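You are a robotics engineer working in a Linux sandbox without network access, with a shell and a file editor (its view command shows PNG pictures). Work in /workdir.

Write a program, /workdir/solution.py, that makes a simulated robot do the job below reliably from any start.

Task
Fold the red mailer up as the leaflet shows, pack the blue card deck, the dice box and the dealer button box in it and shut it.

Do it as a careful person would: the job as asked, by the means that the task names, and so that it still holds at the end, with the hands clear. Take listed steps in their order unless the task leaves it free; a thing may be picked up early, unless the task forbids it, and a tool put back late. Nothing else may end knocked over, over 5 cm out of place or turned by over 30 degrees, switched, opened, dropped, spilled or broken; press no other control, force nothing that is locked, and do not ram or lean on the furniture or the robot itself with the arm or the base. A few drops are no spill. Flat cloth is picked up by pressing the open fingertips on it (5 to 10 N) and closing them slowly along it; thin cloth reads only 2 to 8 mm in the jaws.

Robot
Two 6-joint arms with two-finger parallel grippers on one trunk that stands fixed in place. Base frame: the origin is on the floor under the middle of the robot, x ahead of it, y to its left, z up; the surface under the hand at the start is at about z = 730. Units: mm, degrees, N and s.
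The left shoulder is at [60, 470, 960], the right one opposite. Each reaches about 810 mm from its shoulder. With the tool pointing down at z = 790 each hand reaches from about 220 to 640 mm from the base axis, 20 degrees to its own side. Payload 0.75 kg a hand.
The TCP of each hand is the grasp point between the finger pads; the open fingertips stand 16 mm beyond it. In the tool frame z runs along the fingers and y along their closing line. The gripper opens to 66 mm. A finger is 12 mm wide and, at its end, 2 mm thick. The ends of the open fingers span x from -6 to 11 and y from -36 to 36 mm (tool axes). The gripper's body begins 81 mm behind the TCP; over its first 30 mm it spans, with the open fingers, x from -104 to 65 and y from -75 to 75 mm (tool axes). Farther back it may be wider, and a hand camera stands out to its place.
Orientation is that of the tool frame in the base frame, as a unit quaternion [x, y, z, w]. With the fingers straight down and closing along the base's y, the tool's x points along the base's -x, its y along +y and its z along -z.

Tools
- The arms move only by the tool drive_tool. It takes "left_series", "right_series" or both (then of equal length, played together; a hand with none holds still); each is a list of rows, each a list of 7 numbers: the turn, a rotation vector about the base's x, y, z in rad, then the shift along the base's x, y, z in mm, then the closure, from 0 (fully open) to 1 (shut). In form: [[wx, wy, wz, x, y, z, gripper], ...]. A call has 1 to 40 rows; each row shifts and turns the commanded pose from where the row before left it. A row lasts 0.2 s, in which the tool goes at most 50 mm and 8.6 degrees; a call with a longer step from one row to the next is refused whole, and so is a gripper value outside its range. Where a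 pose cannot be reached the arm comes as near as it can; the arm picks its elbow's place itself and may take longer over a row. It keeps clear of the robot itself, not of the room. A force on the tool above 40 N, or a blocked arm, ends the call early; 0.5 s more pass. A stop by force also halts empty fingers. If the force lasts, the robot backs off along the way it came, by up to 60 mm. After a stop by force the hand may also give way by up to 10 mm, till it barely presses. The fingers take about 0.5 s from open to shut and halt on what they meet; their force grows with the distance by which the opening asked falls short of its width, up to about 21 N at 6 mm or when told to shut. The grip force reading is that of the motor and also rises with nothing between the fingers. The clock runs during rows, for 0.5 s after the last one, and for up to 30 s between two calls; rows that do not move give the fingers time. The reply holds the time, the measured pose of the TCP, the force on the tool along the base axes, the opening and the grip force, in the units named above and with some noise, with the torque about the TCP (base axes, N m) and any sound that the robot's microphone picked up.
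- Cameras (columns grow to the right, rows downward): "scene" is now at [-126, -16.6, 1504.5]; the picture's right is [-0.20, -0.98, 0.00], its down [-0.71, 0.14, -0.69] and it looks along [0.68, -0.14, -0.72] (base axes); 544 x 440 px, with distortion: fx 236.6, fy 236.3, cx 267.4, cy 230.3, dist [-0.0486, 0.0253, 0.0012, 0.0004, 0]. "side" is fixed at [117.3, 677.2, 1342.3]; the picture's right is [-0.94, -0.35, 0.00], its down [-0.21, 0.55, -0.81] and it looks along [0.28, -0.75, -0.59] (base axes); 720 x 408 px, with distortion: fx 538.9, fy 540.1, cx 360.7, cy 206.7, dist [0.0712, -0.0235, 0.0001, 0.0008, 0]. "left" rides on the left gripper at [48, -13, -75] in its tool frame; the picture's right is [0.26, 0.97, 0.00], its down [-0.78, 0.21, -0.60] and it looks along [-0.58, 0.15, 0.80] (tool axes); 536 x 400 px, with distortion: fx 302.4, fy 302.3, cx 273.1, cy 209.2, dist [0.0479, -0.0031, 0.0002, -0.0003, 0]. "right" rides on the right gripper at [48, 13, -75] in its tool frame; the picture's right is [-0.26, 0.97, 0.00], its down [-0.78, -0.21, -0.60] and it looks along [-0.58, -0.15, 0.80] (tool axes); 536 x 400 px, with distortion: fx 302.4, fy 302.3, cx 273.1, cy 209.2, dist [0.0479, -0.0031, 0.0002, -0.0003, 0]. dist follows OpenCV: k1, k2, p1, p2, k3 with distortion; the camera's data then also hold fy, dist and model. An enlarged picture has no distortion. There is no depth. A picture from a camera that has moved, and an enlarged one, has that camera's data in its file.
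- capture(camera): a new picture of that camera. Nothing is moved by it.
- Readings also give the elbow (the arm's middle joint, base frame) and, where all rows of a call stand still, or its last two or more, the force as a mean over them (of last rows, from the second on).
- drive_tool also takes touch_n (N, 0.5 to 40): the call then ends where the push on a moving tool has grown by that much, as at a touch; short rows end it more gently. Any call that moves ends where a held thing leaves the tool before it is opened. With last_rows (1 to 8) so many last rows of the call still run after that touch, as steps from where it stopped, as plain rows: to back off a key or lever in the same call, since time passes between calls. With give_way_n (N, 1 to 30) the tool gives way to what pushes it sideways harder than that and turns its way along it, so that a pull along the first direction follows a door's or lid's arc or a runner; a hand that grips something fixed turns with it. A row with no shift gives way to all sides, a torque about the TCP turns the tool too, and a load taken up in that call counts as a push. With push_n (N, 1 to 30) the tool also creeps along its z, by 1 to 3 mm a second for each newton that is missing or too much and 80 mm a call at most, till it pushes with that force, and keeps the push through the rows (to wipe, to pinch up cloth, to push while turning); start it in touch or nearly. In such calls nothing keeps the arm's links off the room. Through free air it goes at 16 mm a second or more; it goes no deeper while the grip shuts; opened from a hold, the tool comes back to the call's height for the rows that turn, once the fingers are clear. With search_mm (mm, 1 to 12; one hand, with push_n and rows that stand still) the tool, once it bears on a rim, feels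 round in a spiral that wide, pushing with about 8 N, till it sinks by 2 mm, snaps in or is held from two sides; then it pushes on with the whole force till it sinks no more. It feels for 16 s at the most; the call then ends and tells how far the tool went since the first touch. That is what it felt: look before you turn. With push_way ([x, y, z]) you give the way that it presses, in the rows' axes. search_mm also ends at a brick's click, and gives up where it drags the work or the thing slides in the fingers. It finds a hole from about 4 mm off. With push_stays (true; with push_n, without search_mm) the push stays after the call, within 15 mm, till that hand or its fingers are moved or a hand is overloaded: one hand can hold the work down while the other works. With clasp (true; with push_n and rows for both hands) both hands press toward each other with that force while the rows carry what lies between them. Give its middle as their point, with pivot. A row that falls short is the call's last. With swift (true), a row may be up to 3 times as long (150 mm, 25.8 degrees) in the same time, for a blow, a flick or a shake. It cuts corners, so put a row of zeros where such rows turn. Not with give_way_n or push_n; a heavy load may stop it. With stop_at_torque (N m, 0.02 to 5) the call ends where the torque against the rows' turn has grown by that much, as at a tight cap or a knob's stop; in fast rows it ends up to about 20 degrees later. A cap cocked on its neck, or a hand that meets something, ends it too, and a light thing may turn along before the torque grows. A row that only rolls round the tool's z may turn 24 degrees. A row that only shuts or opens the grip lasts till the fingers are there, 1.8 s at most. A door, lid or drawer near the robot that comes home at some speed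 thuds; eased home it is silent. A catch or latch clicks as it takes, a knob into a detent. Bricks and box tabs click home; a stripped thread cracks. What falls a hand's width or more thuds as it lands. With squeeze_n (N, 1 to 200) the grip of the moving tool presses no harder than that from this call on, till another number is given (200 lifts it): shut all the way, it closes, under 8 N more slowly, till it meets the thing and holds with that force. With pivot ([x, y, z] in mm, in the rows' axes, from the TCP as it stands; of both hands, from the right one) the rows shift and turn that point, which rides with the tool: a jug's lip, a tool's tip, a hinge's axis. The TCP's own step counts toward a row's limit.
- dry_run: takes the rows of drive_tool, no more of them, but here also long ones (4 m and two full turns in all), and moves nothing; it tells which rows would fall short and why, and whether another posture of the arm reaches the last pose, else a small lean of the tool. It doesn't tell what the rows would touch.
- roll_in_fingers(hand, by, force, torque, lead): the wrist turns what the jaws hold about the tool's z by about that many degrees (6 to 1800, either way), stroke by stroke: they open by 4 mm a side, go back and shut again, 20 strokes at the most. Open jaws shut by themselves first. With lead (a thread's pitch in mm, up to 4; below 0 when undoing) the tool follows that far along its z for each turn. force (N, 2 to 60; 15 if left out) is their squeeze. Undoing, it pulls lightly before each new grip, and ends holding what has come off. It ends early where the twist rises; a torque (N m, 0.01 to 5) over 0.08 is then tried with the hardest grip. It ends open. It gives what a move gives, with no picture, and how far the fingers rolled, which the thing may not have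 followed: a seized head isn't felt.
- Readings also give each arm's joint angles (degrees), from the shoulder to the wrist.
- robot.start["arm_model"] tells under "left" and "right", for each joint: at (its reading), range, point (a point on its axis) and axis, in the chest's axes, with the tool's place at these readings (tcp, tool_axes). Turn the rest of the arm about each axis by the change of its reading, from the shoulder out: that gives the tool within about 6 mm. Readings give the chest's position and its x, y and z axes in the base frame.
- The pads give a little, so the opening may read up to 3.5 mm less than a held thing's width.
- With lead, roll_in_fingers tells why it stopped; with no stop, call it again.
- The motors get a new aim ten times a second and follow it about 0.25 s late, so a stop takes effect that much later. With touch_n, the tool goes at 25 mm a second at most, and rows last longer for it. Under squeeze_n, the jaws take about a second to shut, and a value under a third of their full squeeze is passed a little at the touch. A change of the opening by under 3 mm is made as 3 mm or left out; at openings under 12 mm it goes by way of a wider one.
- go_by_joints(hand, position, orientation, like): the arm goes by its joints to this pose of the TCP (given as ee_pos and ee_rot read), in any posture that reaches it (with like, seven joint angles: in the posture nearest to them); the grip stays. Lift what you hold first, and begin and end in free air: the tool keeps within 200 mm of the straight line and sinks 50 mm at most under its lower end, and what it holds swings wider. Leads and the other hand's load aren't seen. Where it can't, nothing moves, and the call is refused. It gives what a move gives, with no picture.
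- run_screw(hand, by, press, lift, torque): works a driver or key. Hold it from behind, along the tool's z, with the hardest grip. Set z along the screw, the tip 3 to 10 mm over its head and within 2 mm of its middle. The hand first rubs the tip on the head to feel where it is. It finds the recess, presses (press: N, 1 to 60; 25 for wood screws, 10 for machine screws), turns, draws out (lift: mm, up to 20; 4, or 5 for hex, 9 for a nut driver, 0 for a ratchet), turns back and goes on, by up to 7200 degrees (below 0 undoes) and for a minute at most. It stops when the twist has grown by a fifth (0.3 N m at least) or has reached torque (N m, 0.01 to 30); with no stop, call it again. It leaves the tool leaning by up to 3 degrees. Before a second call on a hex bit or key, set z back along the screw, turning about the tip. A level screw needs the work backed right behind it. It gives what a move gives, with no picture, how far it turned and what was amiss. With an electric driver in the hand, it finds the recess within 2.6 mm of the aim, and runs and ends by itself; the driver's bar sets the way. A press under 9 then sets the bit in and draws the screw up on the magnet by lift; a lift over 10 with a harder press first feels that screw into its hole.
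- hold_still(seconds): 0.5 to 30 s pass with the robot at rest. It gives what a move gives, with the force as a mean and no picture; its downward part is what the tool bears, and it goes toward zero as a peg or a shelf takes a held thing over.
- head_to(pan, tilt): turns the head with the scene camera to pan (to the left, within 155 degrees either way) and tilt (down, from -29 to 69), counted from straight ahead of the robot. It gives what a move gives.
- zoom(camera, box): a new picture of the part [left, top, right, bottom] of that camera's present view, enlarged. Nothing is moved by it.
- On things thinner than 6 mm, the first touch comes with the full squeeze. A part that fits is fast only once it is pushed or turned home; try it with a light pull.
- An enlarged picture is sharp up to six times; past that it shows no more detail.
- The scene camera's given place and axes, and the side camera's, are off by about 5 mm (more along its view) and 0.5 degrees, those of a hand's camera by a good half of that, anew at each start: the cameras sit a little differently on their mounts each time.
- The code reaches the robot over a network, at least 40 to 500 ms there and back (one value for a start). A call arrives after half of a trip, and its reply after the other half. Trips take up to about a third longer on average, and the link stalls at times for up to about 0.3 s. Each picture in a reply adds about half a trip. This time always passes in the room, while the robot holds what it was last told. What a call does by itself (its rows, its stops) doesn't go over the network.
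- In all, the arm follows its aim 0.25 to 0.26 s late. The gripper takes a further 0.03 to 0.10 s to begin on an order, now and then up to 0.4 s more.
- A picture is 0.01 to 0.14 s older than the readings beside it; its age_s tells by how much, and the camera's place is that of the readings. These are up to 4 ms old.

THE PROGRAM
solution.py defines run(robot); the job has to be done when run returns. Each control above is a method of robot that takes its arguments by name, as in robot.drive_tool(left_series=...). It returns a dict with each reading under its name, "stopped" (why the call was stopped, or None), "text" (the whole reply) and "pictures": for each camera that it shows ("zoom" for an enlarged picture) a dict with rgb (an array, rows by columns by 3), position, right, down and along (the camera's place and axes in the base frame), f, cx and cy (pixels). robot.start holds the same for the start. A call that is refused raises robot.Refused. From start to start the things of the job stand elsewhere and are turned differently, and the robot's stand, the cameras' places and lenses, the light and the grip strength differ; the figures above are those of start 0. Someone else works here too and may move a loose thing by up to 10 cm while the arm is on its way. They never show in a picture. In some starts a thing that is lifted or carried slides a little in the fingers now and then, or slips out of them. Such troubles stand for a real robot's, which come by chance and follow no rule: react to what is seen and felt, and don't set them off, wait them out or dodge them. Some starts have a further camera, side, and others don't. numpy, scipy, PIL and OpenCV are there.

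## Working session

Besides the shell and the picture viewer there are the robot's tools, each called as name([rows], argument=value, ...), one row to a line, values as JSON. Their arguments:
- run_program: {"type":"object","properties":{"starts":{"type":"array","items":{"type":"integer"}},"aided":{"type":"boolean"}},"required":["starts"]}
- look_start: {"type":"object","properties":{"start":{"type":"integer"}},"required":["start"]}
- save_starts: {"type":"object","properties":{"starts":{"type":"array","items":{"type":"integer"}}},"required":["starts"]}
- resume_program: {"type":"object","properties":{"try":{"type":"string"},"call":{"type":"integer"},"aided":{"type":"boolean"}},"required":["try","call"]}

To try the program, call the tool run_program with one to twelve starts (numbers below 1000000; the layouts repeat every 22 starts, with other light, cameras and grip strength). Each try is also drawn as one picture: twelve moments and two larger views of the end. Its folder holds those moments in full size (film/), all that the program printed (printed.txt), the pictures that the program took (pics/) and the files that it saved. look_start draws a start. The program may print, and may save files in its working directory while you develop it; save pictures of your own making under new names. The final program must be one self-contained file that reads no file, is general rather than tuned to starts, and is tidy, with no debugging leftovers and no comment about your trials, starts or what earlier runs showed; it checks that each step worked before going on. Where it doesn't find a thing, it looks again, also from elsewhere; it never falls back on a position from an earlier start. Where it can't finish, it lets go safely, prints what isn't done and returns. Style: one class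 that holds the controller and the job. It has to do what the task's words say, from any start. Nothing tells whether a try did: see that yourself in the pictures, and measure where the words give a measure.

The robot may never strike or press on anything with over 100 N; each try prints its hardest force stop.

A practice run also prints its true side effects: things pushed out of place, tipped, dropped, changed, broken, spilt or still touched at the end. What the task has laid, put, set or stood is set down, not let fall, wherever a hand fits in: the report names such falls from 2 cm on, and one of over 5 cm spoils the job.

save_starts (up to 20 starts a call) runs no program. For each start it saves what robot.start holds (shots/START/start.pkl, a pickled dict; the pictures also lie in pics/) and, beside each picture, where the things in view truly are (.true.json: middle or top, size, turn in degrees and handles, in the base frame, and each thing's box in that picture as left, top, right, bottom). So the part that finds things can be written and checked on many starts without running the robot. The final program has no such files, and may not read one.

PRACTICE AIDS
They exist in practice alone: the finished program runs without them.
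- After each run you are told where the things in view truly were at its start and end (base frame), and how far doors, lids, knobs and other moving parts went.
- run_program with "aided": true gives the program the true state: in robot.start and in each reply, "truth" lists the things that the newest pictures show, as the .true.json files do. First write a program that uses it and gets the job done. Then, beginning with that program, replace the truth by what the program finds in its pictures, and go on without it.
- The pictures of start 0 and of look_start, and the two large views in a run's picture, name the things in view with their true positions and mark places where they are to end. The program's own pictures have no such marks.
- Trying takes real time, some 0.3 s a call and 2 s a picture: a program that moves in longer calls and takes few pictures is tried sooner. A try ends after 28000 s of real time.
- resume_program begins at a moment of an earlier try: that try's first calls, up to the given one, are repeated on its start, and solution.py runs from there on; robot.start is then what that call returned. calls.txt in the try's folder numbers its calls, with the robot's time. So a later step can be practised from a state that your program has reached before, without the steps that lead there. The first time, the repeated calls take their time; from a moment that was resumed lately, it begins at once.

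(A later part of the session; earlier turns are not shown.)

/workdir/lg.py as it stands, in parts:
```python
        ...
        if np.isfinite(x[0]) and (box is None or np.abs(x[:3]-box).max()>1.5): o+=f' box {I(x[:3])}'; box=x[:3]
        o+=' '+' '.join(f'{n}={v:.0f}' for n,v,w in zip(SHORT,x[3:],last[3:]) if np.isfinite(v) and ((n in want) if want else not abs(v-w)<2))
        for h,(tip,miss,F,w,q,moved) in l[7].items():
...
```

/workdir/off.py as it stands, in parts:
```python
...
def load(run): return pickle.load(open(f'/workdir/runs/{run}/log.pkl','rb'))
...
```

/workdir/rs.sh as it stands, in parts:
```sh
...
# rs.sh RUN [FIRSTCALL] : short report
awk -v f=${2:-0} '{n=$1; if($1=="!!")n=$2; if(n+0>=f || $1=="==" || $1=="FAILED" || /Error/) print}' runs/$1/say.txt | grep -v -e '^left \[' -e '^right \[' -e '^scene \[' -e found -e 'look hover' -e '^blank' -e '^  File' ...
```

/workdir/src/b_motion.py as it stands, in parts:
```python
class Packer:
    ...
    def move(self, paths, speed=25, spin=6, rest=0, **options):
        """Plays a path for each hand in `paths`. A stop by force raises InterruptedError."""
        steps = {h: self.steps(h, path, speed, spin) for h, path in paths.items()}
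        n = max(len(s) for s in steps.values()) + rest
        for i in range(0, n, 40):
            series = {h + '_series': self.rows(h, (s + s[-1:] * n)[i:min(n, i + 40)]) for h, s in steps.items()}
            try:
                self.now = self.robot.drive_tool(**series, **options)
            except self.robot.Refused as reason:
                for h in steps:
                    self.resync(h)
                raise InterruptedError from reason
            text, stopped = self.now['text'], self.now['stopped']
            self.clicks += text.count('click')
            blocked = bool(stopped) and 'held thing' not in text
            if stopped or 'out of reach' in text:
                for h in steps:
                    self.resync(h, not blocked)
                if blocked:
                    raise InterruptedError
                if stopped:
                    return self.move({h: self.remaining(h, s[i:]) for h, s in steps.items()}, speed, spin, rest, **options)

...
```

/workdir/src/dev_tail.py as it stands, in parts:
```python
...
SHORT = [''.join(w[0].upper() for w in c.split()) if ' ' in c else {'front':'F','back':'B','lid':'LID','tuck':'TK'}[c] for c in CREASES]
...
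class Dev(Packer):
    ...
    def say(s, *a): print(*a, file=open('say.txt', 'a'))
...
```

run_program(starts=[2,7,14,12,9,0,3,15], aided=true)

```text
start 2: the program ran to its end; ended at 1133 s after 495 calls; force stops 0; side effects: none; picture: runs/059_start2/film.png
truly, at the start (base frame, mm): red mailer middle [296.0, -7.0, 731.0], turned -60.0 degrees; blue card deck middle [459.0, 239.0, 739.0], turned 41.0 degrees; red mailer inside top [299.0, -5.0, 733.0], turned -60.0 degrees; dice box middle [395.0, -288.0, 739.0], turned 5.0 degrees; dealer button box middle [574.0, -313.0, 738.0], turned 63.0 degrees; red mailer back wall middle [377.0, 39.0, 731.0], turned to -0.0 degrees (shut 90.0, open 0.0); red mailer left back ear middle [315.0, 144.0, 731.0], turned to 0.0 degrees (shut 90.0, open 0.0); red mailer lid middle [456.0, 84.0, 731.0], turned to -0.0 degrees (shut 90.0, open 0.0); red mailer left outer wall middle [230.0, 108.0, 731.0], turned to -0.0 degrees (shut 90.0, open 0.0); red mailer left lid wing middle [401.0, 182.0, 731.0], turned to 0.0 degrees (shut 90.0, open 0.0); red mailer left wall top middle [212.0, 141.0, 731.0], turned to 0.0 degrees (shut 90.0, open 0.0); red mailer right back ear middle [435.0, -67.0, 731.0], turned to 0.0 degrees (shut 90.0, open 0.0); red mailer front wall middle [215.0, -53.0, 731.0], turned to 0.0 degrees (shut 90.0, open 0.0); red mailer right lid wing middle [512.0, -13.0, 731.0], turned to 0.0 degrees (shut 90.0, open 0.0); red mailer right outer wall middle [361.0, -122.0, 731.0], turned to -0.0 degrees (shut 90.0, open 0.0); red mailer left inner wall middle [194.0, 173.0, 731.0], turned to 0.0 degrees (shut 90.0, open 0.0)
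truly, at the end (base frame, mm): red mailer middle [383.0, -4.0, 731.0], turned -95.0 degrees; blue card deck middle [385.0, 25.0, 742.0], turned 87.0 degrees; red mailer inside top [387.0, -5.0, 733.0], turned -95.0 degrees; dice box middle [383.0, -42.0, 742.0], turned -4.0 degrees; dealer button box middle [387.0, 25.0, 759.0], turned 86.0 degrees; red mailer right wall top middle [375.0, -99.0, 799.0], turned to 92.0 degrees (shut 90.0, open 0.0); red mailer right outer wall middle [375.0, -103.0, 766.0], turned to 89.6 degrees (shut 90.0, open 0.0); red mailer right front ear middle [342.0, -97.0, 765.0], turned to 89.5 degrees (shut 90.0, open 0.0); red mailer left wall top middle [391.0, 90.0, 799.0], turned to 92.3 degrees (shut 90.0, open 0.0); red mailer right inner wall middle [375.0, -96.0, 766.0], turned to 87.4 degrees (shut 90.0, open 0.0); red mailer left front ear middle [358.0, 93.0, 765.0], turned to 89.5 degrees (shut 90.0, open 0.0); red mailer right back ear middle [407.0, -102.0, 764.0], turned to 89.5 degrees (shut 90.0, open 0.0); red mailer right lid wing middle [376.0, -85.0, 774.0], turned to 103.2 degrees (shut 90.0, open 0.0); red mailer left outer wall middle [391.0, 94.0, 766.0], turned to 89.6 degrees (shut 90.0, open 0.0); red mailer left inner wall middle [390.0, 87.0, 766.0], turned to 87.1 degrees (shut 90.0, open 0.0); red mailer left lid wing middle [390.0, 81.0, 773.0], turned to 92.1 degrees (shut 90.0, open 0.0)
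truly, parts that move: red mailer back wall turns from 90 (shut) to 0 (open) degrees: -0 at the start, -0 to 143.1 on the way, 91.1 at the end; red mailer left back ear turns from 90 (shut) to 0 (open) degrees: 0 at the start, -16.2 to 157.7 on the way, 89.5 at the end; red mailer lid turns from 90 (shut) to 0 (open) degrees: -0 at the start, -32.2 to 89.7 on the way, 89.7 at the end; red mailer left outer wall turns from 90 (shut) to 0 (open) degrees: -0 at the start, -0 to 90.4 on the way, 89.6 at the end; red mailer left lid wing turns from 90 (shut) to 0 (open) degrees: 0 at the start, -0.1 to 172 on the way, 92.1 at the end; red mailer left wall top turns from 90 (shut) to 0 (open) degrees: 0 at the start, -1.4 to 99.9 on the way, 92.3 at the end; red mailer right back ear turns from 90 (shut) to 0 (open) degrees: 0 at the start, -16.2 to 160.3 on the way, 89.5 at the end; red mailer front wall turns from 90 (shut) to 0 (open) degrees: 0 at the start, 0 to 159.8 on the way, 89.2 at the end

start 7: the program ran to its end; ended at 1157 s after 485 calls; force stops 0; side effects: none; picture: runs/059_start7/film.png
truly, at the start (base frame, mm): red mailer middle [352.0, 54.0, 731.0], turned -130.0 degrees; blue card deck middle [563.0, 269.0, 739.0], turned 141.0 degrees; red mailer inside top [355.0, 51.0, 733.0], turned -130.0 degrees; dice box middle [571.0, -299.0, 739.0], turned -64.0 degrees; dealer button box middle [320.0, -342.0, 738.0], turned 137.0 degrees; red mailer right lid wing middle [423.0, -150.0, 731.0], turned to 0.0 degrees (shut 90.0, open 0.0); red mailer right back ear middle [345.0, -98.0, 731.0], turned to 0.0 degrees (shut 90.0, open 0.0); red mailer front wall middle [280.0, 113.0, 731.0], turned to 0.0 degrees (shut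 90.0, open 0.0); red mailer right front ear middle [204.0, 19.0, 731.0], turned to -0.0 degrees (shut 90.0, open 0.0); red mailer right outer wall middle [268.0, -48.0, 731.0], turned to -0.0 degrees (shut 90.0, open 0.0); red mailer right inner wall middle [220.0, -106.0, 731.0], turned to 0.0 degrees (shut 90.0, open 0.0); red mailer right wall top middle [244.0, -77.0, 731.0], turned to 0.0 degrees (shut 90.0, open 0.0); red mailer back wall middle [424.0, -6.0, 731.0], turned to -0.0 degrees (shut 90.0, open 0.0); red mailer left front ear middle [359.0, 206.0, 731.0], turned to -0.0 degrees (shut 90.0, open 0.0); red mailer left outer wall middle [436.0, 156.0, 731.0], turned to -0.0 degrees (shut 90.0, open 0.0); red mailer lid middle [494.0, -64.0, 731.0], turned to -0.0 degrees (shut 90.0, open 0.0)
truly, at the end (base frame, mm): red mailer middle [386.0, -6.0, 731.0], turned -97.0 degrees; blue card deck middle [390.0, 19.0, 742.0], turned 83.0 degrees; red mailer inside top [390.0, -6.0, 733.0], turned -97.0 degrees; dice box middle [384.0, -43.0, 742.0], turned -7.0 degrees; dealer button box middle [389.0, 21.0, 759.0], turned 173.0 degrees; red mailer right wall top middle [374.0, -100.0, 799.0], turned to 91.6 degrees (shut 90.0, open 0.0); red mailer right outer wall middle [374.0, -104.0, 766.0], turned to 89.6 degrees (shut 90.0, open 0.0); red mailer left wall top middle [398.0, 89.0, 799.0], turned to 94.1 degrees (shut 90.0, open 0.0); red mailer right front ear middle [341.0, -96.0, 765.0], turned to 89.5 degrees (shut 90.0, open 0.0); red mailer left front ear middle [365.0, 93.0, 765.0], turned to 89.5 degrees (shut 90.0, open 0.0); red mailer right inner wall middle [375.0, -96.0, 766.0], turned to 87.8 degrees (shut 90.0, open 0.0); red mailer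 right back ear middle [406.0, -104.0, 764.0], turned to 89.5 degrees (shut 90.0, open 0.0); red mailer left outer wall middle [398.0, 92.0, 766.0], turned to 89.6 degrees (shut 90.0, open 0.0); red mailer right lid wing middle [377.0, -86.0, 773.0], turned to 103.2 degrees (shut 90.0, open 0.0); red mailer left inner wall middle [398.0, 85.0, 766.0], turned to 85.3 degrees (shut 90.0, open 0.0); red mailer left lid wing middle [398.0, 80.0, 772.0], turned to 90.5 degrees (shut 90.0, open 0.0)
truly, parts that move: red mailer right lid wing turns from 90 (shut) to 0 (open) degrees: 0 at the start, 0 to 172 on the way, 103.2 at the end; red mailer right back ear turns from 90 (shut) to 0 (open) degrees: 0 at the start, -16.2 to 159.1 on the way, 89.5 at the end; red mailer front wall turns from 90 (shut) to 0 (open) degrees: 0 at the start, 0 to 158.1 on the way, 89.2 at the end; red mailer right front ear turns from 90 (shut) to 0 (open) degrees: -0 at the start, -67.6 to 163.7 on the way, 89.5 at the end; red mailer right outer wall turns from 90 (shut) to 0 (open) degrees: -0 at the start, -0.1 to 90.3 on the way, 89.6 at the end; red mailer right inner wall turns from 90 (shut) to 0 (open) degrees: 0 at the start, -0.3 to 109.9 on the way, 87.8 at the end; red mailer right wall top turns from 90 (shut) to 0 (open) degrees: 0 at the start, -1.4 to 98.7 on the way, 91.6 at the end; red mailer back wall turns from 90 (shut) to 0 (open) degrees: -0 at the start, -0.1 to 143 on the way, 91.1 at the end

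start 14: the program ran to its end; ended at 1071 s after 479 calls; force stops 1, the hardest at 40 N; side effects: none; picture: runs/059_start14/film.png
truly, at the start (base frame, mm): red mailer middle [264.0, -138.0, 731.0], turned -75.0 degrees; blue card deck middle [464.0, 213.0, 739.0], turned -22.0 degrees; red mailer inside top [268.0, -137.0, 733.0], turned -75.0 degrees; dice box middle [441.0, -311.0, 739.0], turned 18.0 degrees; dealer button box middle [558.0, -305.0, 738.0], turned 117.0 degrees; red mailer left back ear middle [321.0, 3.0, 731.0], turned to 0.0 degrees (shut 90.0, open 0.0); red mailer right inner wall middle [318.0, -337.0, 731.0], turned to 0.0 degrees (shut 90.0, open 0.0); red mailer right wall top middle [309.0, -302.0, 731.0], turned to 0.0 degrees (shut 90.0, open 0.0); red mailer right back ear middle [384.0, -231.0, 731.0], turned to 0.0 degrees (shut 90.0, open 0.0); red mailer left outer wall middle [230.0, -10.0, 731.0], turned to -0.0 degrees (shut 90.0, open 0.0); red mailer left wall top middle [220.0, 26.0, 731.0], turned to 0.0 degrees (shut 90.0, open 0.0); red mailer right outer wall middle [299.0, -266.0, 731.0], turned to -0.0 degrees (shut 90.0, open 0.0); red mailer left inner wall middle [210.0, 62.0, 731.0], turned to 0.0 degrees (shut 90.0, open 0.0); red mailer right lid wing middle [472.0, -198.0, 731.0], turned to 0.0 degrees (shut 90.0, open 0.0); red mailer left lid wing middle [413.0, 19.0, 731.0], turned to 0.0 degrees (shut 90.0, open 0.0); red mailer back wall middle [354.0, -113.0, 731.0], turned to -0.0 degrees (shut 90.0, open 0.0)
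truly, at the end (base frame, mm): red mailer middle [381.0, 0.0, 731.0], turned -95.0 degrees; blue card deck middle [384.0, 27.0, 742.0], turned -95.0 degrees; red mailer inside top [385.0, 0.0, 733.0], turned -95.0 degrees; dice box middle [383.0, -37.0, 742.0], turned -4.0 degrees; dealer button box middle [384.0, 30.0, 759.0], turned 86.0 degrees; red mailer right wall top middle [373.0, -95.0, 799.0], turned to 92.3 degrees (shut 90.0, open 0.0); red mailer left wall top middle [389.0, 95.0, 799.0], turned to 90.6 degrees (shut 90.0, open 0.0); red mailer right outer wall middle [373.0, -98.0, 766.0], turned to 89.6 degrees (shut 90.0, open 0.0); red mailer right front ear middle [340.0, -92.0, 764.0], turned to 89.5 degrees (shut 90.0, open 0.0); red mailer left front ear middle [356.0, 98.0, 764.0], turned to 89.5 degrees (shut 90.0, open 0.0); red mailer right inner wall middle [373.0, -91.0, 766.0], turned to 87.1 degrees (shut 90.0, open 0.0); red mailer right back ear middle [405.0, -97.0, 764.0], turned to 89.5 degrees (shut 90.0, open 0.0); red mailer left outer wall middle [389.0, 99.0, 766.0], turned to 89.6 degrees (shut 90.0, open 0.0); red mailer right lid wing middle [375.0, -81.0, 773.0], turned to 103.2 degrees (shut 90.0, open 0.0); red mailer left inner wall middle [388.0, 91.0, 766.0], turned to 88.8 degrees (shut 90.0, open 0.0); red mailer left lid wing middle [389.0, 86.0, 772.0], turned to 92.1 degrees (shut 90.0, open 0.0)
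truly, parts that move: red mailer left back ear turns from 90 (shut) to 0 (open) degrees: 0 at the start, -17.4 to 156.5 on the way, 89.5 at the end; red mailer right inner wall turns from 90 (shut) to 0 (open) degrees: 0 at the start, -0.5 to 111.5 on the way, 87.1 at the end; red mailer right wall top turns from 90 (shut) to 0 (open) degrees: 0 at the start, -0.6 to 99 on the way, 92.3 at the end; red mailer right back ear turns from 90 (shut) to 0 (open) degrees: 0 at the start, -17.4 to 157 on the way, 89.5 at the end; red mailer left outer wall turns from 90 (shut) to 0 (open) degrees: -0 at the start, -0.1 to 90.4 on the way, 89.6 at the end; red mailer left wall top turns from 90 (shut) to 0 (open) degrees: 0 at the start, -0.5 to 99.9 on the way, 90.6 at the end; red mailer right outer wall turns from 90 (shut) to 0 (open) degrees: -0 at the start, -0 to 90.4 on the way, 89.6 at the end; red mailer left inner wall turns from 90 (shut) to 0 (open) degrees: 0 at the start, -0.2 to 111.4 on the way, 88.8 at the end

start 12: the program ran to its end; ended at 1256 s after 518 calls; force stops 0; side effects: none; picture: runs/059_start12/film.png
truly, at the start (base frame, mm): red mailer middle [264.0, 23.0, 731.0], turned -108.0 degrees; blue card deck middle [515.0, 314.0, 739.0], turned -142.0 degrees; red mailer inside top [268.0, 21.0, 733.0], turned -108.0 degrees; dice box middle [431.0, -311.0, 739.0], turned 71.0 degrees; dealer button box middle [515.0, -197.0, 738.0], turned -17.0 degrees; red mailer left back ear middle [388.0, 110.0, 731.0], turned to 0.0 degrees (shut 90.0, open 0.0); red mailer right lid wing middle [406.0, -140.0, 731.0], turned to 0.0 degrees (shut 90.0, open 0.0); red mailer left wall top middle [316.0, 184.0, 731.0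], turned to 0.0 degrees (shut 90.0, open 0.0); red mailer left outer wall middle [304.0, 149.0, 731.0], turned to -0.0 degrees (shut 90.0, open 0.0); red mailer left inner wall middle [327.0, 219.0, 731.0], turned to 0.0 degrees (shut 90.0, open 0.0); red mailer right back ear middle [315.0, -121.0, 731.0], turned to 0.0 degrees (shut 90.0, open 0.0); red mailer left lid wing middle [474.0, 74.0, 731.0], turned to 0.0 degrees (shut 90.0, open 0.0); red mailer lid middle [440.0, -33.0, 731.0], turned to -0.0 degrees (shut 90.0, open 0.0); red mailer back wall middle [353.0, -6.0, 731.0], turned to -0.0 degrees (shut 90.0, open 0.0); red mailer left front ear middle [214.0, 166.0, 731.0], turned to -0.0 degrees (shut 90.0, open 0.0); red mailer right outer wall middle [224.0, -104.0, 731.0], turned to -0.0 degrees (shut 90.0, open 0.0)
truly, at the end (base frame, mm): red mailer middle [384.0, 2.0, 731.0], turned -94.0 degrees; blue card deck middle [383.0, 27.0, 742.0], turned -94.0 degrees; red mailer inside top [388.0, 2.0, 733.0], turned -94.0 degrees; dice box middle [382.0, -35.0, 742.0], turned -4.0 degrees; dealer button box middle [387.0, 26.0, 759.0], turned -5.0 degrees; red mailer right wall top middle [377.0, -93.0, 800.0], turned to 90.3 degrees (shut 90.0, open 0.0); red mailer left wall top middle [391.0, 97.0, 799.0], turned to 93.2 degrees (shut 90.0, open 0.0); red mailer left front ear middle [359.0, 100.0, 765.0], turned to 89.5 degrees (shut 90.0, open 0.0); red mailer right outer wall middle [377.0, -96.0, 766.0], turned to 89.6 degrees (shut 90.0, open 0.0); red mailer right front ear middle [344.0, -90.0, 765.0], turned to 89.5 degrees (shut 90.0, open 0.0); red mailer left outer wall middle [392.0, 101.0, 766.0], turned to 89.6 degrees (shut 90.0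, open 0.0); red mailer right inner wall middle [377.0, -89.0, 766.0], turned to 89.1 degrees (shut 90.0, open 0.0); red mailer left inner wall middle [391.0, 93.0, 766.0], turned to 86.2 degrees (shut 90.0, open 0.0); red mailer right back ear middle [409.0, -95.0, 764.0], turned to 89.5 degrees (shut 90.0, open 0.0); red mailer left lid wing middle [392.0, 88.0, 772.0], turned to 93.1 degrees (shut 90.0, open 0.0); red mailer right lid wing middle [379.0, -79.0, 773.0], turned to 103.2 degrees (shut 90.0, open 0.0)
truly, parts that move: red mailer left back ear turns from 90 (shut) to 0 (open) degrees: 0 at the start, -17.5 to 160.1 on the way, 89.5 at the end; red mailer right lid wing turns from 90 (shut) to 0 (open) degrees: 0 at the start, -0.3 to 172 on the way, 103.2 at the end; red mailer left wall top turns from 90 (shut) to 0 (open) degrees: 0 at the start, -0.9 to 99.7 on the way, 93.2 at the end; red mailer left outer wall turns from 90 (shut) to 0 (open) degrees: -0 at the start, -0.1 to 90.4 on the way, 89.6 at the end; red mailer left inner wall turns from 90 (shut) to 0 (open) degrees: 0 at the start, -0.5 to 107.5 on the way, 86.2 at the end; red mailer right back ear turns from 90 (shut) to 0 (open) degrees: 0 at the start, -17.5 to 158.7 on the way, 89.5 at the end; red mailer left lid wing turns from 90 (shut) to 0 (open) degrees: 0 at the start, 0 to 172 on the way, 93.1 at the end; red mailer lid turns from 90 (shut) to 0 (open) degrees: -0 at the start, -25.6 to 91.2 on the way, 91.2 at the end

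start 9: the program ran to its end; ended at 1125 s after 476 calls; force stops 0; side effects: none; picture: runs/059_start9/film.png
truly, at the start (base frame, mm): red mailer middle [313.0, -12.0, 731.0], turned -116.0 degrees; blue card deck middle [426.0, 323.0, 739.0], turned 162.0 degrees; red mailer inside top [317.0, -14.0, 733.0], turned -116.0 degrees; dice box middle [346.0, -286.0, 739.0], turned 135.0 degrees; dealer button box middle [517.0, -264.0, 738.0], turned -175.0 degrees; red mailer left outer wall middle [372.0, 107.0, 731.0], turned to -0.0 degrees (shut 90.0, open 0.0); red mailer left wall top middle [389.0, 140.0, 731.0], turned to 0.0 degrees (shut 90.0, open 0.0); red mailer left front ear middle [285.0, 137.0, 731.0], turned to -0.0 degrees (shut 90.0, open 0.0); red mailer left inner wall middle [405.0, 173.0, 731.0], turned to 0.0 degrees (shut 90.0, open 0.0); red mailer right back ear middle [342.0, -161.0, 731.0], turned to 0.0 degrees (shut 90.0, open 0.0); red mailer right lid wing middle [429.0, -194.0, 731.0], turned to 0.0 degrees (shut 90.0, open 0.0); red mailer left back ear middle [449.0, 56.0, 731.0], turned to 0.0 degrees (shut 90.0, open 0.0); red mailer front wall middle [230.0, 29.0, 731.0], turned to 0.0 degrees (shut 90.0, open 0.0); red mailer back wall middle [397.0, -53.0, 731.0], turned to -0.0 degrees (shut 90.0, open 0.0); red mailer right outer wall middle [255.0, -131.0, 731.0], turned to -0.0 degrees (shut 90.0, open 0.0); red mailer lid middle [479.0, -94.0, 731.0], turned to -0.0 degrees (shut 90.0, open 0.0)
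truly, at the end (base frame, mm): red mailer middle [395.0, -10.0, 731.0], turned -97.0 degrees; blue card deck middle [393.0, 17.0, 742.0], turned 84.0 degrees; red mailer inside top [399.0, -11.0, 733.0], turned -97.0 degrees; dice box middle [392.0, -46.0, 742.0], turned 174.0 degrees; dealer button box middle [398.0, 19.0, 759.0], turned 174.0 degrees; red mailer right wall top middle [384.0, -105.0, 800.0], turned to 84.0 degrees (shut 90.0, open 0.0); red mailer right outer wall middle [383.0, -108.0, 766.0], turned to 89.6 degrees (shut 90.0, open 0.0); red mailer right front ear middle [351.0, -101.0, 765.0], turned to 89.5 degrees (shut 90.0, open 0.0); red mailer right inner wall middle [384.0, -101.0, 767.0], turned to 95.4 degrees (shut 90.0, open 0.0); red mailer right back ear middle [415.0, -108.0, 764.0], turned to 89.5 degrees (shut 90.0, open 0.0); red mailer left wall top middle [406.0, 84.0, 799.0], turned to 93.0 degrees (shut 90.0, open 0.0); red mailer right lid wing middle [386.0, -91.0, 773.0], turned to 103.2 degrees (shut 90.0, open 0.0); red mailer left front ear middle [373.0, 88.0, 765.0], turned to 89.5 degrees (shut 90.0, open 0.0); red mailer left outer wall middle [406.0, 88.0, 766.0], turned to 89.6 degrees (shut 90.0, open 0.0); red mailer left inner wall middle [405.0, 81.0, 766.0], turned to 86.4 degrees (shut 90.0, open 0.0); red mailer left lid wing middle [406.0, 74.0, 772.0], turned to 94.9 degrees (shut 90.0, open 0.0)
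truly, parts that move: red mailer left outer wall turns from 90 (shut) to 0 (open) degrees: -0 at the start, -0 to 90.4 on the way, 89.6 at the end; red mailer left wall top turns from 90 (shut) to 0 (open) degrees: 0 at the start, -0.1 to 99.2 on the way, 93 at the end; red mailer left front ear turns from 90 (shut) to 0 (open) degrees: -0 at the start, -68.7 to 166.2 on the way, 89.5 at the end; red mailer left inner wall turns from 90 (shut) to 0 (open) degrees: 0 at the start, -0.1 to 108.2 on the way, 86.4 at the end; red mailer right back ear turns from 90 (shut) to 0 (open) degrees: 0 at the start, -20.7 to 159.5 on the way, 89.5 at the end; red mailer right lid wing turns from 90 (shut) to 0 (open) degrees: 0 at the start, -0.2 to 172 on the way, 103.2 at the end; red mailer left back ear turns from 90 (shut) to 0 (open) degrees: 0 at the start, -20.7 to 158.9 on the way, 89.5 at the end; red mailer front wall turns from 90 (shut) to 0 (open) degrees: 0 at the start, 0 to 158.5 on the way, 89.2 at the end

start 0: the program ran to its end; ended at 1372 s after 536 calls; force stops 0; side effects: none; picture: runs/059_start0/film.png
truly, at the start (base frame, mm): red mailer middle [312.0, -46.0, 731.0], turned -83.0 degrees; blue card deck middle [551.0, 270.0, 739.0], turned -101.0 degrees; red mailer inside top [316.0, -45.0, 733.0], turned -83.0 degrees; dice box middle [527.0, -207.0, 739.0], turned 27.0 degrees; dealer button box middle [532.0, -305.0, 738.0], turned 78.0 degrees; red mailer left back ear middle [388.0, 86.0, 731.0], turned to 0.0 degrees (shut 90.0, open 0.0); red mailer left outer wall middle [295.0, 86.0, 731.0], turned to -0.0 degrees (shut 90.0, open 0.0); red mailer left wall top middle [291.0, 123.0, 731.0], turned to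 0.0 degrees (shut 90.0, open 0.0); red mailer left inner wall middle [286.0, 159.0, 731.0], turned to 0.0 degrees (shut 90.0, open 0.0); red mailer back wall middle [404.0, -34.0, 731.0], turned to -0.0 degrees (shut 90.0, open 0.0); red mailer left front ear middle [206.0, 63.0, 731.0], turned to -0.0 degrees (shut 90.0, open 0.0); red mailer left lid wing middle [481.0, 89.0, 731.0], turned to 0.0 degrees (shut 90.0, open 0.0); red mailer right inner wall middle [338.0, -251.0, 731.0], turned to 0.0 degrees (shut 90.0, open 0.0); red mailer right wall top middle [333.0, -214.0, 731.0], turned to 0.0 degrees (shut 90.0, open 0.0); red mailer right back ear middle [418.0, -154.0, 731.0], turned to 0.0 degrees (shut 90.0, open 0.0); red mailer right outer wall middle [329.0, -177.0, 731.0], turned to -0.0 degrees (shut 90.0, open 0.0)
truly, at the end (base frame, mm): red mailer middle [377.0, -9.0, 731.0], turned -96.0 degrees; blue card deck middle [381.0, 17.0, 742.0], turned -96.0 degrees; red mailer inside top [381.0, -9.0, 733.0], turned -96.0 degrees; dice box middle [374.0, -44.0, 742.0], turned -6.0 degrees; dealer button box middle [380.0, 19.0, 759.0], turned 85.0 degrees; red mailer right wall top middle [366.0, -103.0, 799.0], turned to 92.0 degrees (shut 90.0, open 0.0); red mailer right outer wall middle [366.0, -107.0, 766.0], turned to 89.6 degrees (shut 90.0, open 0.0); red mailer right front ear middle [333.0, -100.0, 765.0], turned to 89.5 degrees (shut 90.0, open 0.0); red mailer right inner wall middle [366.0, -100.0, 766.0], turned to 87.4 degrees (shut 90.0, open 0.0); red mailer right back ear middle [398.0, -107.0, 764.0], turned to 89.5 degrees (shut 90.0, open 0.0); red mailer right lid wing middle [369.0, -90.0, 773.0], turned to 103.2 degrees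 (shut 90.0, open 0.0); red mailer left wall top middle [388.0, 86.0, 799.0], turned to 92.8 degrees (shut 90.0, open 0.0); red mailer left front ear middle [355.0, 89.0, 765.0], turned to 89.5 degrees (shut 90.0, open 0.0); red mailer left outer wall middle [388.0, 89.0, 766.0], turned to 89.6 degrees (shut 90.0, open 0.0); red mailer left inner wall middle [387.0, 82.0, 766.0], turned to 86.6 degrees (shut 90.0, open 0.0); red mailer left lid wing middle [388.0, 76.0, 772.0], turned to 93.5 degrees (shut 90.0, open 0.0)
truly, parts that move: red mailer left back ear turns from 90 (shut) to 0 (open) degrees: 0 at the start, -19.5 to 157.9 on the way, 89.5 at the end; red mailer left outer wall turns from 90 (shut) to 0 (open) degrees: -0 at the start, -0.1 to 90.4 on the way, 89.6 at the end; red mailer left wall top turns from 90 (shut) to 0 (open) degrees: 0 at the start, -1.3 to 99.5 on the way, 92.8 at the end; red mailer left inner wall turns from 90 (shut) to 0 (open) degrees: 0 at the start, 0 to 110.5 on the way, 86.6 at the end; red mailer back wall turns from 90 (shut) to 0 (open) degrees: -0 at the start, -0.1 to 144.4 on the way, 91.1 at the end; red mailer left front ear turns from 90 (shut) to 0 (open) degrees: -0 at the start, -69.1 to 172 on the way, 89.5 at the end; red mailer left lid wing turns from 90 (shut) to 0 (open) degrees: 0 at the start, 0 to 172 on the way, 93.5 at the end; red mailer right inner wall turns from 90 (shut) to 0 (open) degrees: 0 at the start, -0.1 to 110.1 on the way, 87.4 at the end

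start 3: the program ran to its end; ended at 1087 s after 467 calls; force stops 0; side effects: none; picture: runs/059_start3/film.png
truly, at the start (base frame, mm): red mailer middle [261.0, -151.0, 731.0], turned -108.0 degrees; blue card deck middle [435.0, 97.0, 739.0], turned 102.0 degrees; red mailer inside top [265.0, -153.0, 733.0], turned -108.0 degrees; dice box middle [556.0, -379.0, 739.0], turned 164.0 degrees; dealer button box middle [379.0, -431.0, 738.0], turned 155.0 degrees; red mailer left outer wall middle [302.0, -26.0, 731.0], turned to -0.0 degrees (shut 90.0, open 0.0); red mailer left wall top middle [314.0, 10.0, 731.0], turned to 0.0 degrees (shut 90.0, open 0.0); red mailer left front ear middle [212.0, -8.0, 731.0], turned to -0.0 degrees (shut 90.0, open 0.0); red mailer left inner wall middle [325.0, 45.0, 731.0], turned to 0.0 degrees (shut 90.0, open 0.0); red mailer left back ear middle [386.0, -65.0, 731.0], turned to 0.0 degrees (shut 90.0, open 0.0); red mailer front wall middle [173.0, -123.0, 731.0], turned to 0.0 degrees (shut 90.0, open 0.0); red mailer back wall middle [349.0, -180.0, 731.0], turned to -0.0 degrees (shut 90.0, open 0.0); red mailer left lid wing middle [471.0, -102.0, 731.0], turned to 0.0 degrees (shut 90.0, open 0.0); red mailer lid middle [436.0, -209.0, 731.0], turned to -0.0 degrees (shut 90.0, open 0.0); red mailer right outer wall middle [220.0, -277.0, 731.0], turned to -0.0 degrees (shut 90.0, open 0.0); red mailer right lid wing middle [401.0, -316.0, 731.0], turned to 0.0 degrees (shut 90.0, open 0.0)
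truly, at the end (base frame, mm): red mailer middle [373.0, -6.0, 731.0], turned -96.0 degrees; blue card deck middle [375.0, 22.0, 742.0], turned 84.0 degrees; red mailer inside top [377.0, -6.0, 733.0], turned -96.0 degrees; dice box middle [368.0, -43.0, 742.0], turned 175.0 degrees; dealer button box middle [376.0, 20.0, 759.0], turned 174.0 degrees; red mailer right wall top middle [363.0, -101.0, 799.0], turned to 92.5 degrees (shut 90.0, open 0.0); red mailer right outer wall middle [362.0, -104.0, 766.0], turned to 89.6 degrees (shut 90.0, open 0.0); red mailer right front ear middle [330.0, -97.0, 765.0], turned to 89.5 degrees (shut 90.0, open 0.0); red mailer right inner wall middle [363.0, -97.0, 766.0], turned to 86.9 degrees (shut 90.0, open 0.0); red mailer right back ear middle [394.0, -104.0, 764.0], turned to 89.5 degrees (shut 90.0, open 0.0); red mailer right lid wing middle [365.0, -87.0, 773.0], turned to 103.2 degrees (shut 90.0, open 0.0); red mailer left wall top middle [383.0, 89.0, 799.0], turned to 94.0 degrees (shut 90.0, open 0.0); red mailer left front ear middle [350.0, 92.0, 765.0], turned to 89.5 degrees (shut 90.0, open 0.0); red mailer left outer wall middle [383.0, 92.0, 766.0], turned to 89.6 degrees (shut 90.0, open 0.0); red mailer left inner wall middle [382.0, 85.0, 766.0], turned to 85.4 degrees (shut 90.0, open 0.0); red mailer left lid wing middle [383.0, 80.0, 772.0], turned to 92.0 degrees (shut 90.0, open 0.0)
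truly, parts that move: red mailer left outer wall turns from 90 (shut) to 0 (open) degrees: -0 at the start, -0.1 to 90.4 on the way, 89.6 at the end; red mailer left wall top turns from 90 (shut) to 0 (open) degrees: 0 at the start, -0.6 to 99.8 on the way, 94 at the end; red mailer left front ear turns from 90 (shut) to 0 (open) degrees: -0 at the start, -69.1 to 163.1 on the way, 89.5 at the end; red mailer left inner wall turns from 90 (shut) to 0 (open) degrees: 0 at the start, -0.1 to 107.6 on the way, 85.4 at the end; red mailer left back ear turns from 90 (shut) to 0 (open) degrees: 0 at the start, -18.1 to 155.7 on the way, 89.5 at the end; red mailer front wall turns from 90 (shut) to 0 (open) degrees: 0 at the start, 0 to 158.6 on the way, 89.2 at the end; red mailer back wall turns from 90 (shut) to 0 (open) degrees: -0 at the start, -0.1 to 143.8 on the way, 91.1 at the end; red mailer left lid wing turns from 90 (shut) to 0 (open) degrees: 0 at the start, 0 to 172 on the way, 92 at the end

start 15: the program ran to its end; ended at 1065 s after 457 calls; force stops 1, the hardest at 40 N; side effects: none; picture: runs/059_start15/film.png
truly, at the start (base frame, mm): red mailer middle [300.0, 2.0, 731.0], turned -113.0 degrees; blue card deck middle [450.0, 235.0, 739.0], turned -122.0 degrees; red mailer inside top [304.0, 0.0, 733.0], turned -113.0 degrees; dice box middle [361.0, -277.0, 739.0], turned -62.0 degrees; dealer button box middle [531.0, -345.0, 738.0], turned -123.0 degrees; red mailer left outer wall middle [351.0, 124.0, 731.0], turned to -0.0 degrees (shut 90.0, open 0.0); red mailer left wall top middle [366.0, 158.0, 731.0], turned to 0.0 degrees (shut 90.0, open 0.0); red mailer left front ear middle [262.0, 149.0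, 731.0], turned to -0.0 degrees (shut 90.0, open 0.0); red mailer left inner wall middle [380.0, 192.0, 731.0], turned to 0.0 degrees (shut 90.0, open 0.0); red mailer left back ear middle [432.0, 78.0, 731.0], turned to 0.0 degrees (shut 90.0, open 0.0); red mailer right back ear middle [338.0, -146.0, 731.0], turned to 0.0 degrees (shut 90.0, open 0.0); red mailer right lid wing middle [427.0, -173.0, 731.0], turned to 0.0 degrees (shut 90.0, open 0.0); red mailer right inner wall middle [220.0, -189.0, 731.0], turned to 0.0 degrees (shut 90.0, open 0.0); red mailer front wall middle [215.0, 37.0, 731.0], turned to 0.0 degrees (shut 90.0, open 0.0); red mailer right wall top middle [234.0, -155.0, 731.0], turned to 0.0 degrees (shut 90.0, open 0.0); red mailer back wall middle [386.0, -34.0, 731.0], turned to -0.0 degrees (shut 90.0, open 0.0)
truly, at the end (base frame, mm): red mailer middle [380.0, 5.0, 731.0], turned -95.0 degrees; blue card deck middle [378.0, 32.0, 742.0], turned -94.0 degrees; red mailer inside top [384.0, 4.0, 733.0], turned -95.0 degrees; dice box middle [379.0, -31.0, 742.0], turned -4.0 degrees; dealer button box middle [383.0, 33.0, 759.0], turned -94.0 degrees; red mailer left wall top middle [387.0, 100.0, 799.0], turned to 94.0 degrees (shut 90.0, open 0.0); red mailer right wall top middle [372.0, -90.0, 799.0], turned to 90.7 degrees (shut 90.0, open 0.0); red mailer left front ear middle [355.0, 102.0, 765.0], turned to 89.5 degrees (shut 90.0, open 0.0); red mailer left outer wall middle [388.0, 103.0, 766.0], turned to 89.6 degrees (shut 90.0, open 0.0); red mailer right outer wall middle [371.0, -94.0, 766.0], turned to 89.6 degrees (shut 90.0, open 0.0); red mailer right front ear middle [339.0, -87.0, 765.0], turned to 89.5 degrees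 (shut 90.0, open 0.0); red mailer left inner wall middle [387.0, 96.0, 766.0], turned to 85.4 degrees (shut 90.0, open 0.0); red mailer left lid wing middle [388.0, 90.0, 772.0], turned to 92.1 degrees (shut 90.0, open 0.0); red mailer right inner wall middle [372.0, -86.0, 766.0], turned to 88.7 degrees (shut 90.0, open 0.0); red mailer right back ear middle [404.0, -93.0, 764.0], turned to 89.5 degrees (shut 90.0, open 0.0); red mailer right lid wing middle [374.0, -76.0, 773.0], turned to 103.2 degrees (shut 90.0, open 0.0)
truly, parts that move: red mailer left outer wall turns from 90 (shut) to 0 (open) degrees: -0 at the start, -0.1 to 90.4 on the way, 89.6 at the end; red mailer left wall top turns from 90 (shut) to 0 (open) degrees: 0 at the start, -1.1 to 99.9 on the way, 94 at the end; red mailer left front ear turns from 90 (shut) to 0 (open) degrees: -0 at the start, -64.9 to 163.9 on the way, 89.5 at the end; red mailer left inner wall turns from 90 (shut) to 0 (open) degrees: 0 at the start, -0.1 to 109.1 on the way, 85.4 at the end; red mailer left back ear turns from 90 (shut) to 0 (open) degrees: 0 at the start, -19.7 to 159.3 on the way, 89.5 at the end; red mailer right back ear turns from 90 (shut) to 0 (open) degrees: 0 at the start, -19.7 to 158.3 on the way, 89.5 at the end; red mailer right lid wing turns from 90 (shut) to 0 (open) degrees: 0 at the start, -0.8 to 172 on the way, 103.2 at the end; red mailer right inner wall turns from 90 (shut) to 0 (open) degrees: 0 at the start, -0.1 to 110.5 on the way, 88.7 at the end
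```

```bash
cd /workdir; cat > fin.py <<'E'
"""fin.py RUNPREFIX : last true angles, attempts per stage, stops"""
from off import *
import re
for d in sorted(glob.glob(f'runs/{sys.argv[1]}_start*')):
    L=load(d[5:]); x=np.full(19,np.nan)
    for l in L:
        if l[0]=='move': x=np.where(np.isfinite(l[5]),l[5],x)
    st=[l[1] for l in L if l[0]=='stage']
    print(d[5:],'calls/stage',np.diff(st).tolist())
    if np.isfinite(x[0]): print('   ',' '.join(f'{n}={v:.0f}' for n,v in zip(SHORT,x[3:])))
    for t in open(d+'/say.txt'):
        if ('!!' in t and 'click' not in t and 'held thing' not in t) or 'Error' in t: print('   ',re.sub(' +',' ',t.strip())[:150])
E
python fin.py 059
```

```text
059_start0 calls/stage [38, 19, 16, 19, 25, 34, 40, 10, 48, 50, 41, 31, 30, 46, 56, 33]
    F=89 B=91 LID=91 TK=88 LFE=90 LBE=90 LW=94 LO=90 LT=93 LI=87 RFE=90 RBE=90 RW=103 RO=90 RT=92 RI=87
059_start12 calls/stage [38, 16, 14, 15, 26, 40, 65, 11, 33, 51, 39, 27, 30, 28, 53, 32]
    F=89 B=91 LID=91 TK=88 LFE=90 LBE=90 LW=93 LO=90 LT=93 LI=86 RFE=90 RBE=90 RW=103 RO=90 RT=90 RI=89
    !! 87 slide 948 ["right hand out of reach, approached as far as the arm can: row 5 (row 5: the arm would meet the robot's body; short by 5.0 mm and 1.
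059_start14 calls/stage [38, 18, 14, 21, 18, 47, 36, 10, 33, 54, 39, 25, 29, 31, 33, 33]
    F=89 B=91 LID=91 TK=88 LFE=90 LBE=90 LW=92 LO=90 LT=91 LI=89 RFE=90 RBE=90 RW=103 RO=90 RT=92 RI=87
    !! 117 lift_edge 1030 ['stopped in row 13 (left hand): the force on the tool passed its limit at 40 N (the readings are from after the stop); the comm
059_start15 calls/stage [38, 19, 14, 1, 25, 48, 35, 10, 33, 48, 41, 24, 26, 27, 32, 36]
    F=89 B=91 LID=91 TK=88 LFE=90 LBE=90 LW=92 LO=90 LT=94 LI=85 RFE=90 RBE=90 RW=103 RO=90 RT=91 RI=89
    !! 105 lift_edge 1030 ['stopped in row 13 (left hand): the force on the tool passed its limit at 40 N (the readings are from after the stop); the comm
059_start2 calls/stage [38, 19, 14, 1, 18, 36, 45, 11, 38, 50, 40, 40, 25, 29, 54, 37]
    F=89 B=91 LID=90 TK=90 LFE=90 LBE=90 LW=92 LO=90 LT=92 LI=87 RFE=90 RBE=90 RW=103 RO=90 RT=92 RI=87
059_start3 calls/stage [38, 29, 1, 17, 18, 30, 34, 11, 33, 54, 42, 24, 25, 31, 33, 47]
    F=89 B=91 LID=91 TK=88 LFE=90 LBE=90 LW=92 LO=90 LT=94 LI=85 RFE=90 RBE=90 RW=103 RO=90 RT=92 RI=87
059_start7 calls/stage [38, 33, 16, 14, 33, 33, 41, 10, 33, 48, 41, 24, 27, 30, 33, 31]
    F=89 B=91 LID=91 TK=88 LFE=90 LBE=90 LW=90 LO=90 LT=94 LI=85 RFE=90 RBE=90 RW=103 RO=90 RT=92 RI=88
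059_start9 calls/stage [38, 33, 14, 16, 25, 32, 32, 10, 36, 52, 43, 29, 25, 28, 32, 31]
    F=89 B=91 LID=91 TK=88 LFE=90 LBE=90 LW=95 LO=90 LT=93 LI=86 RFE=90 RBE=90 RW=103 RO=90 RT=84 RI=95
```

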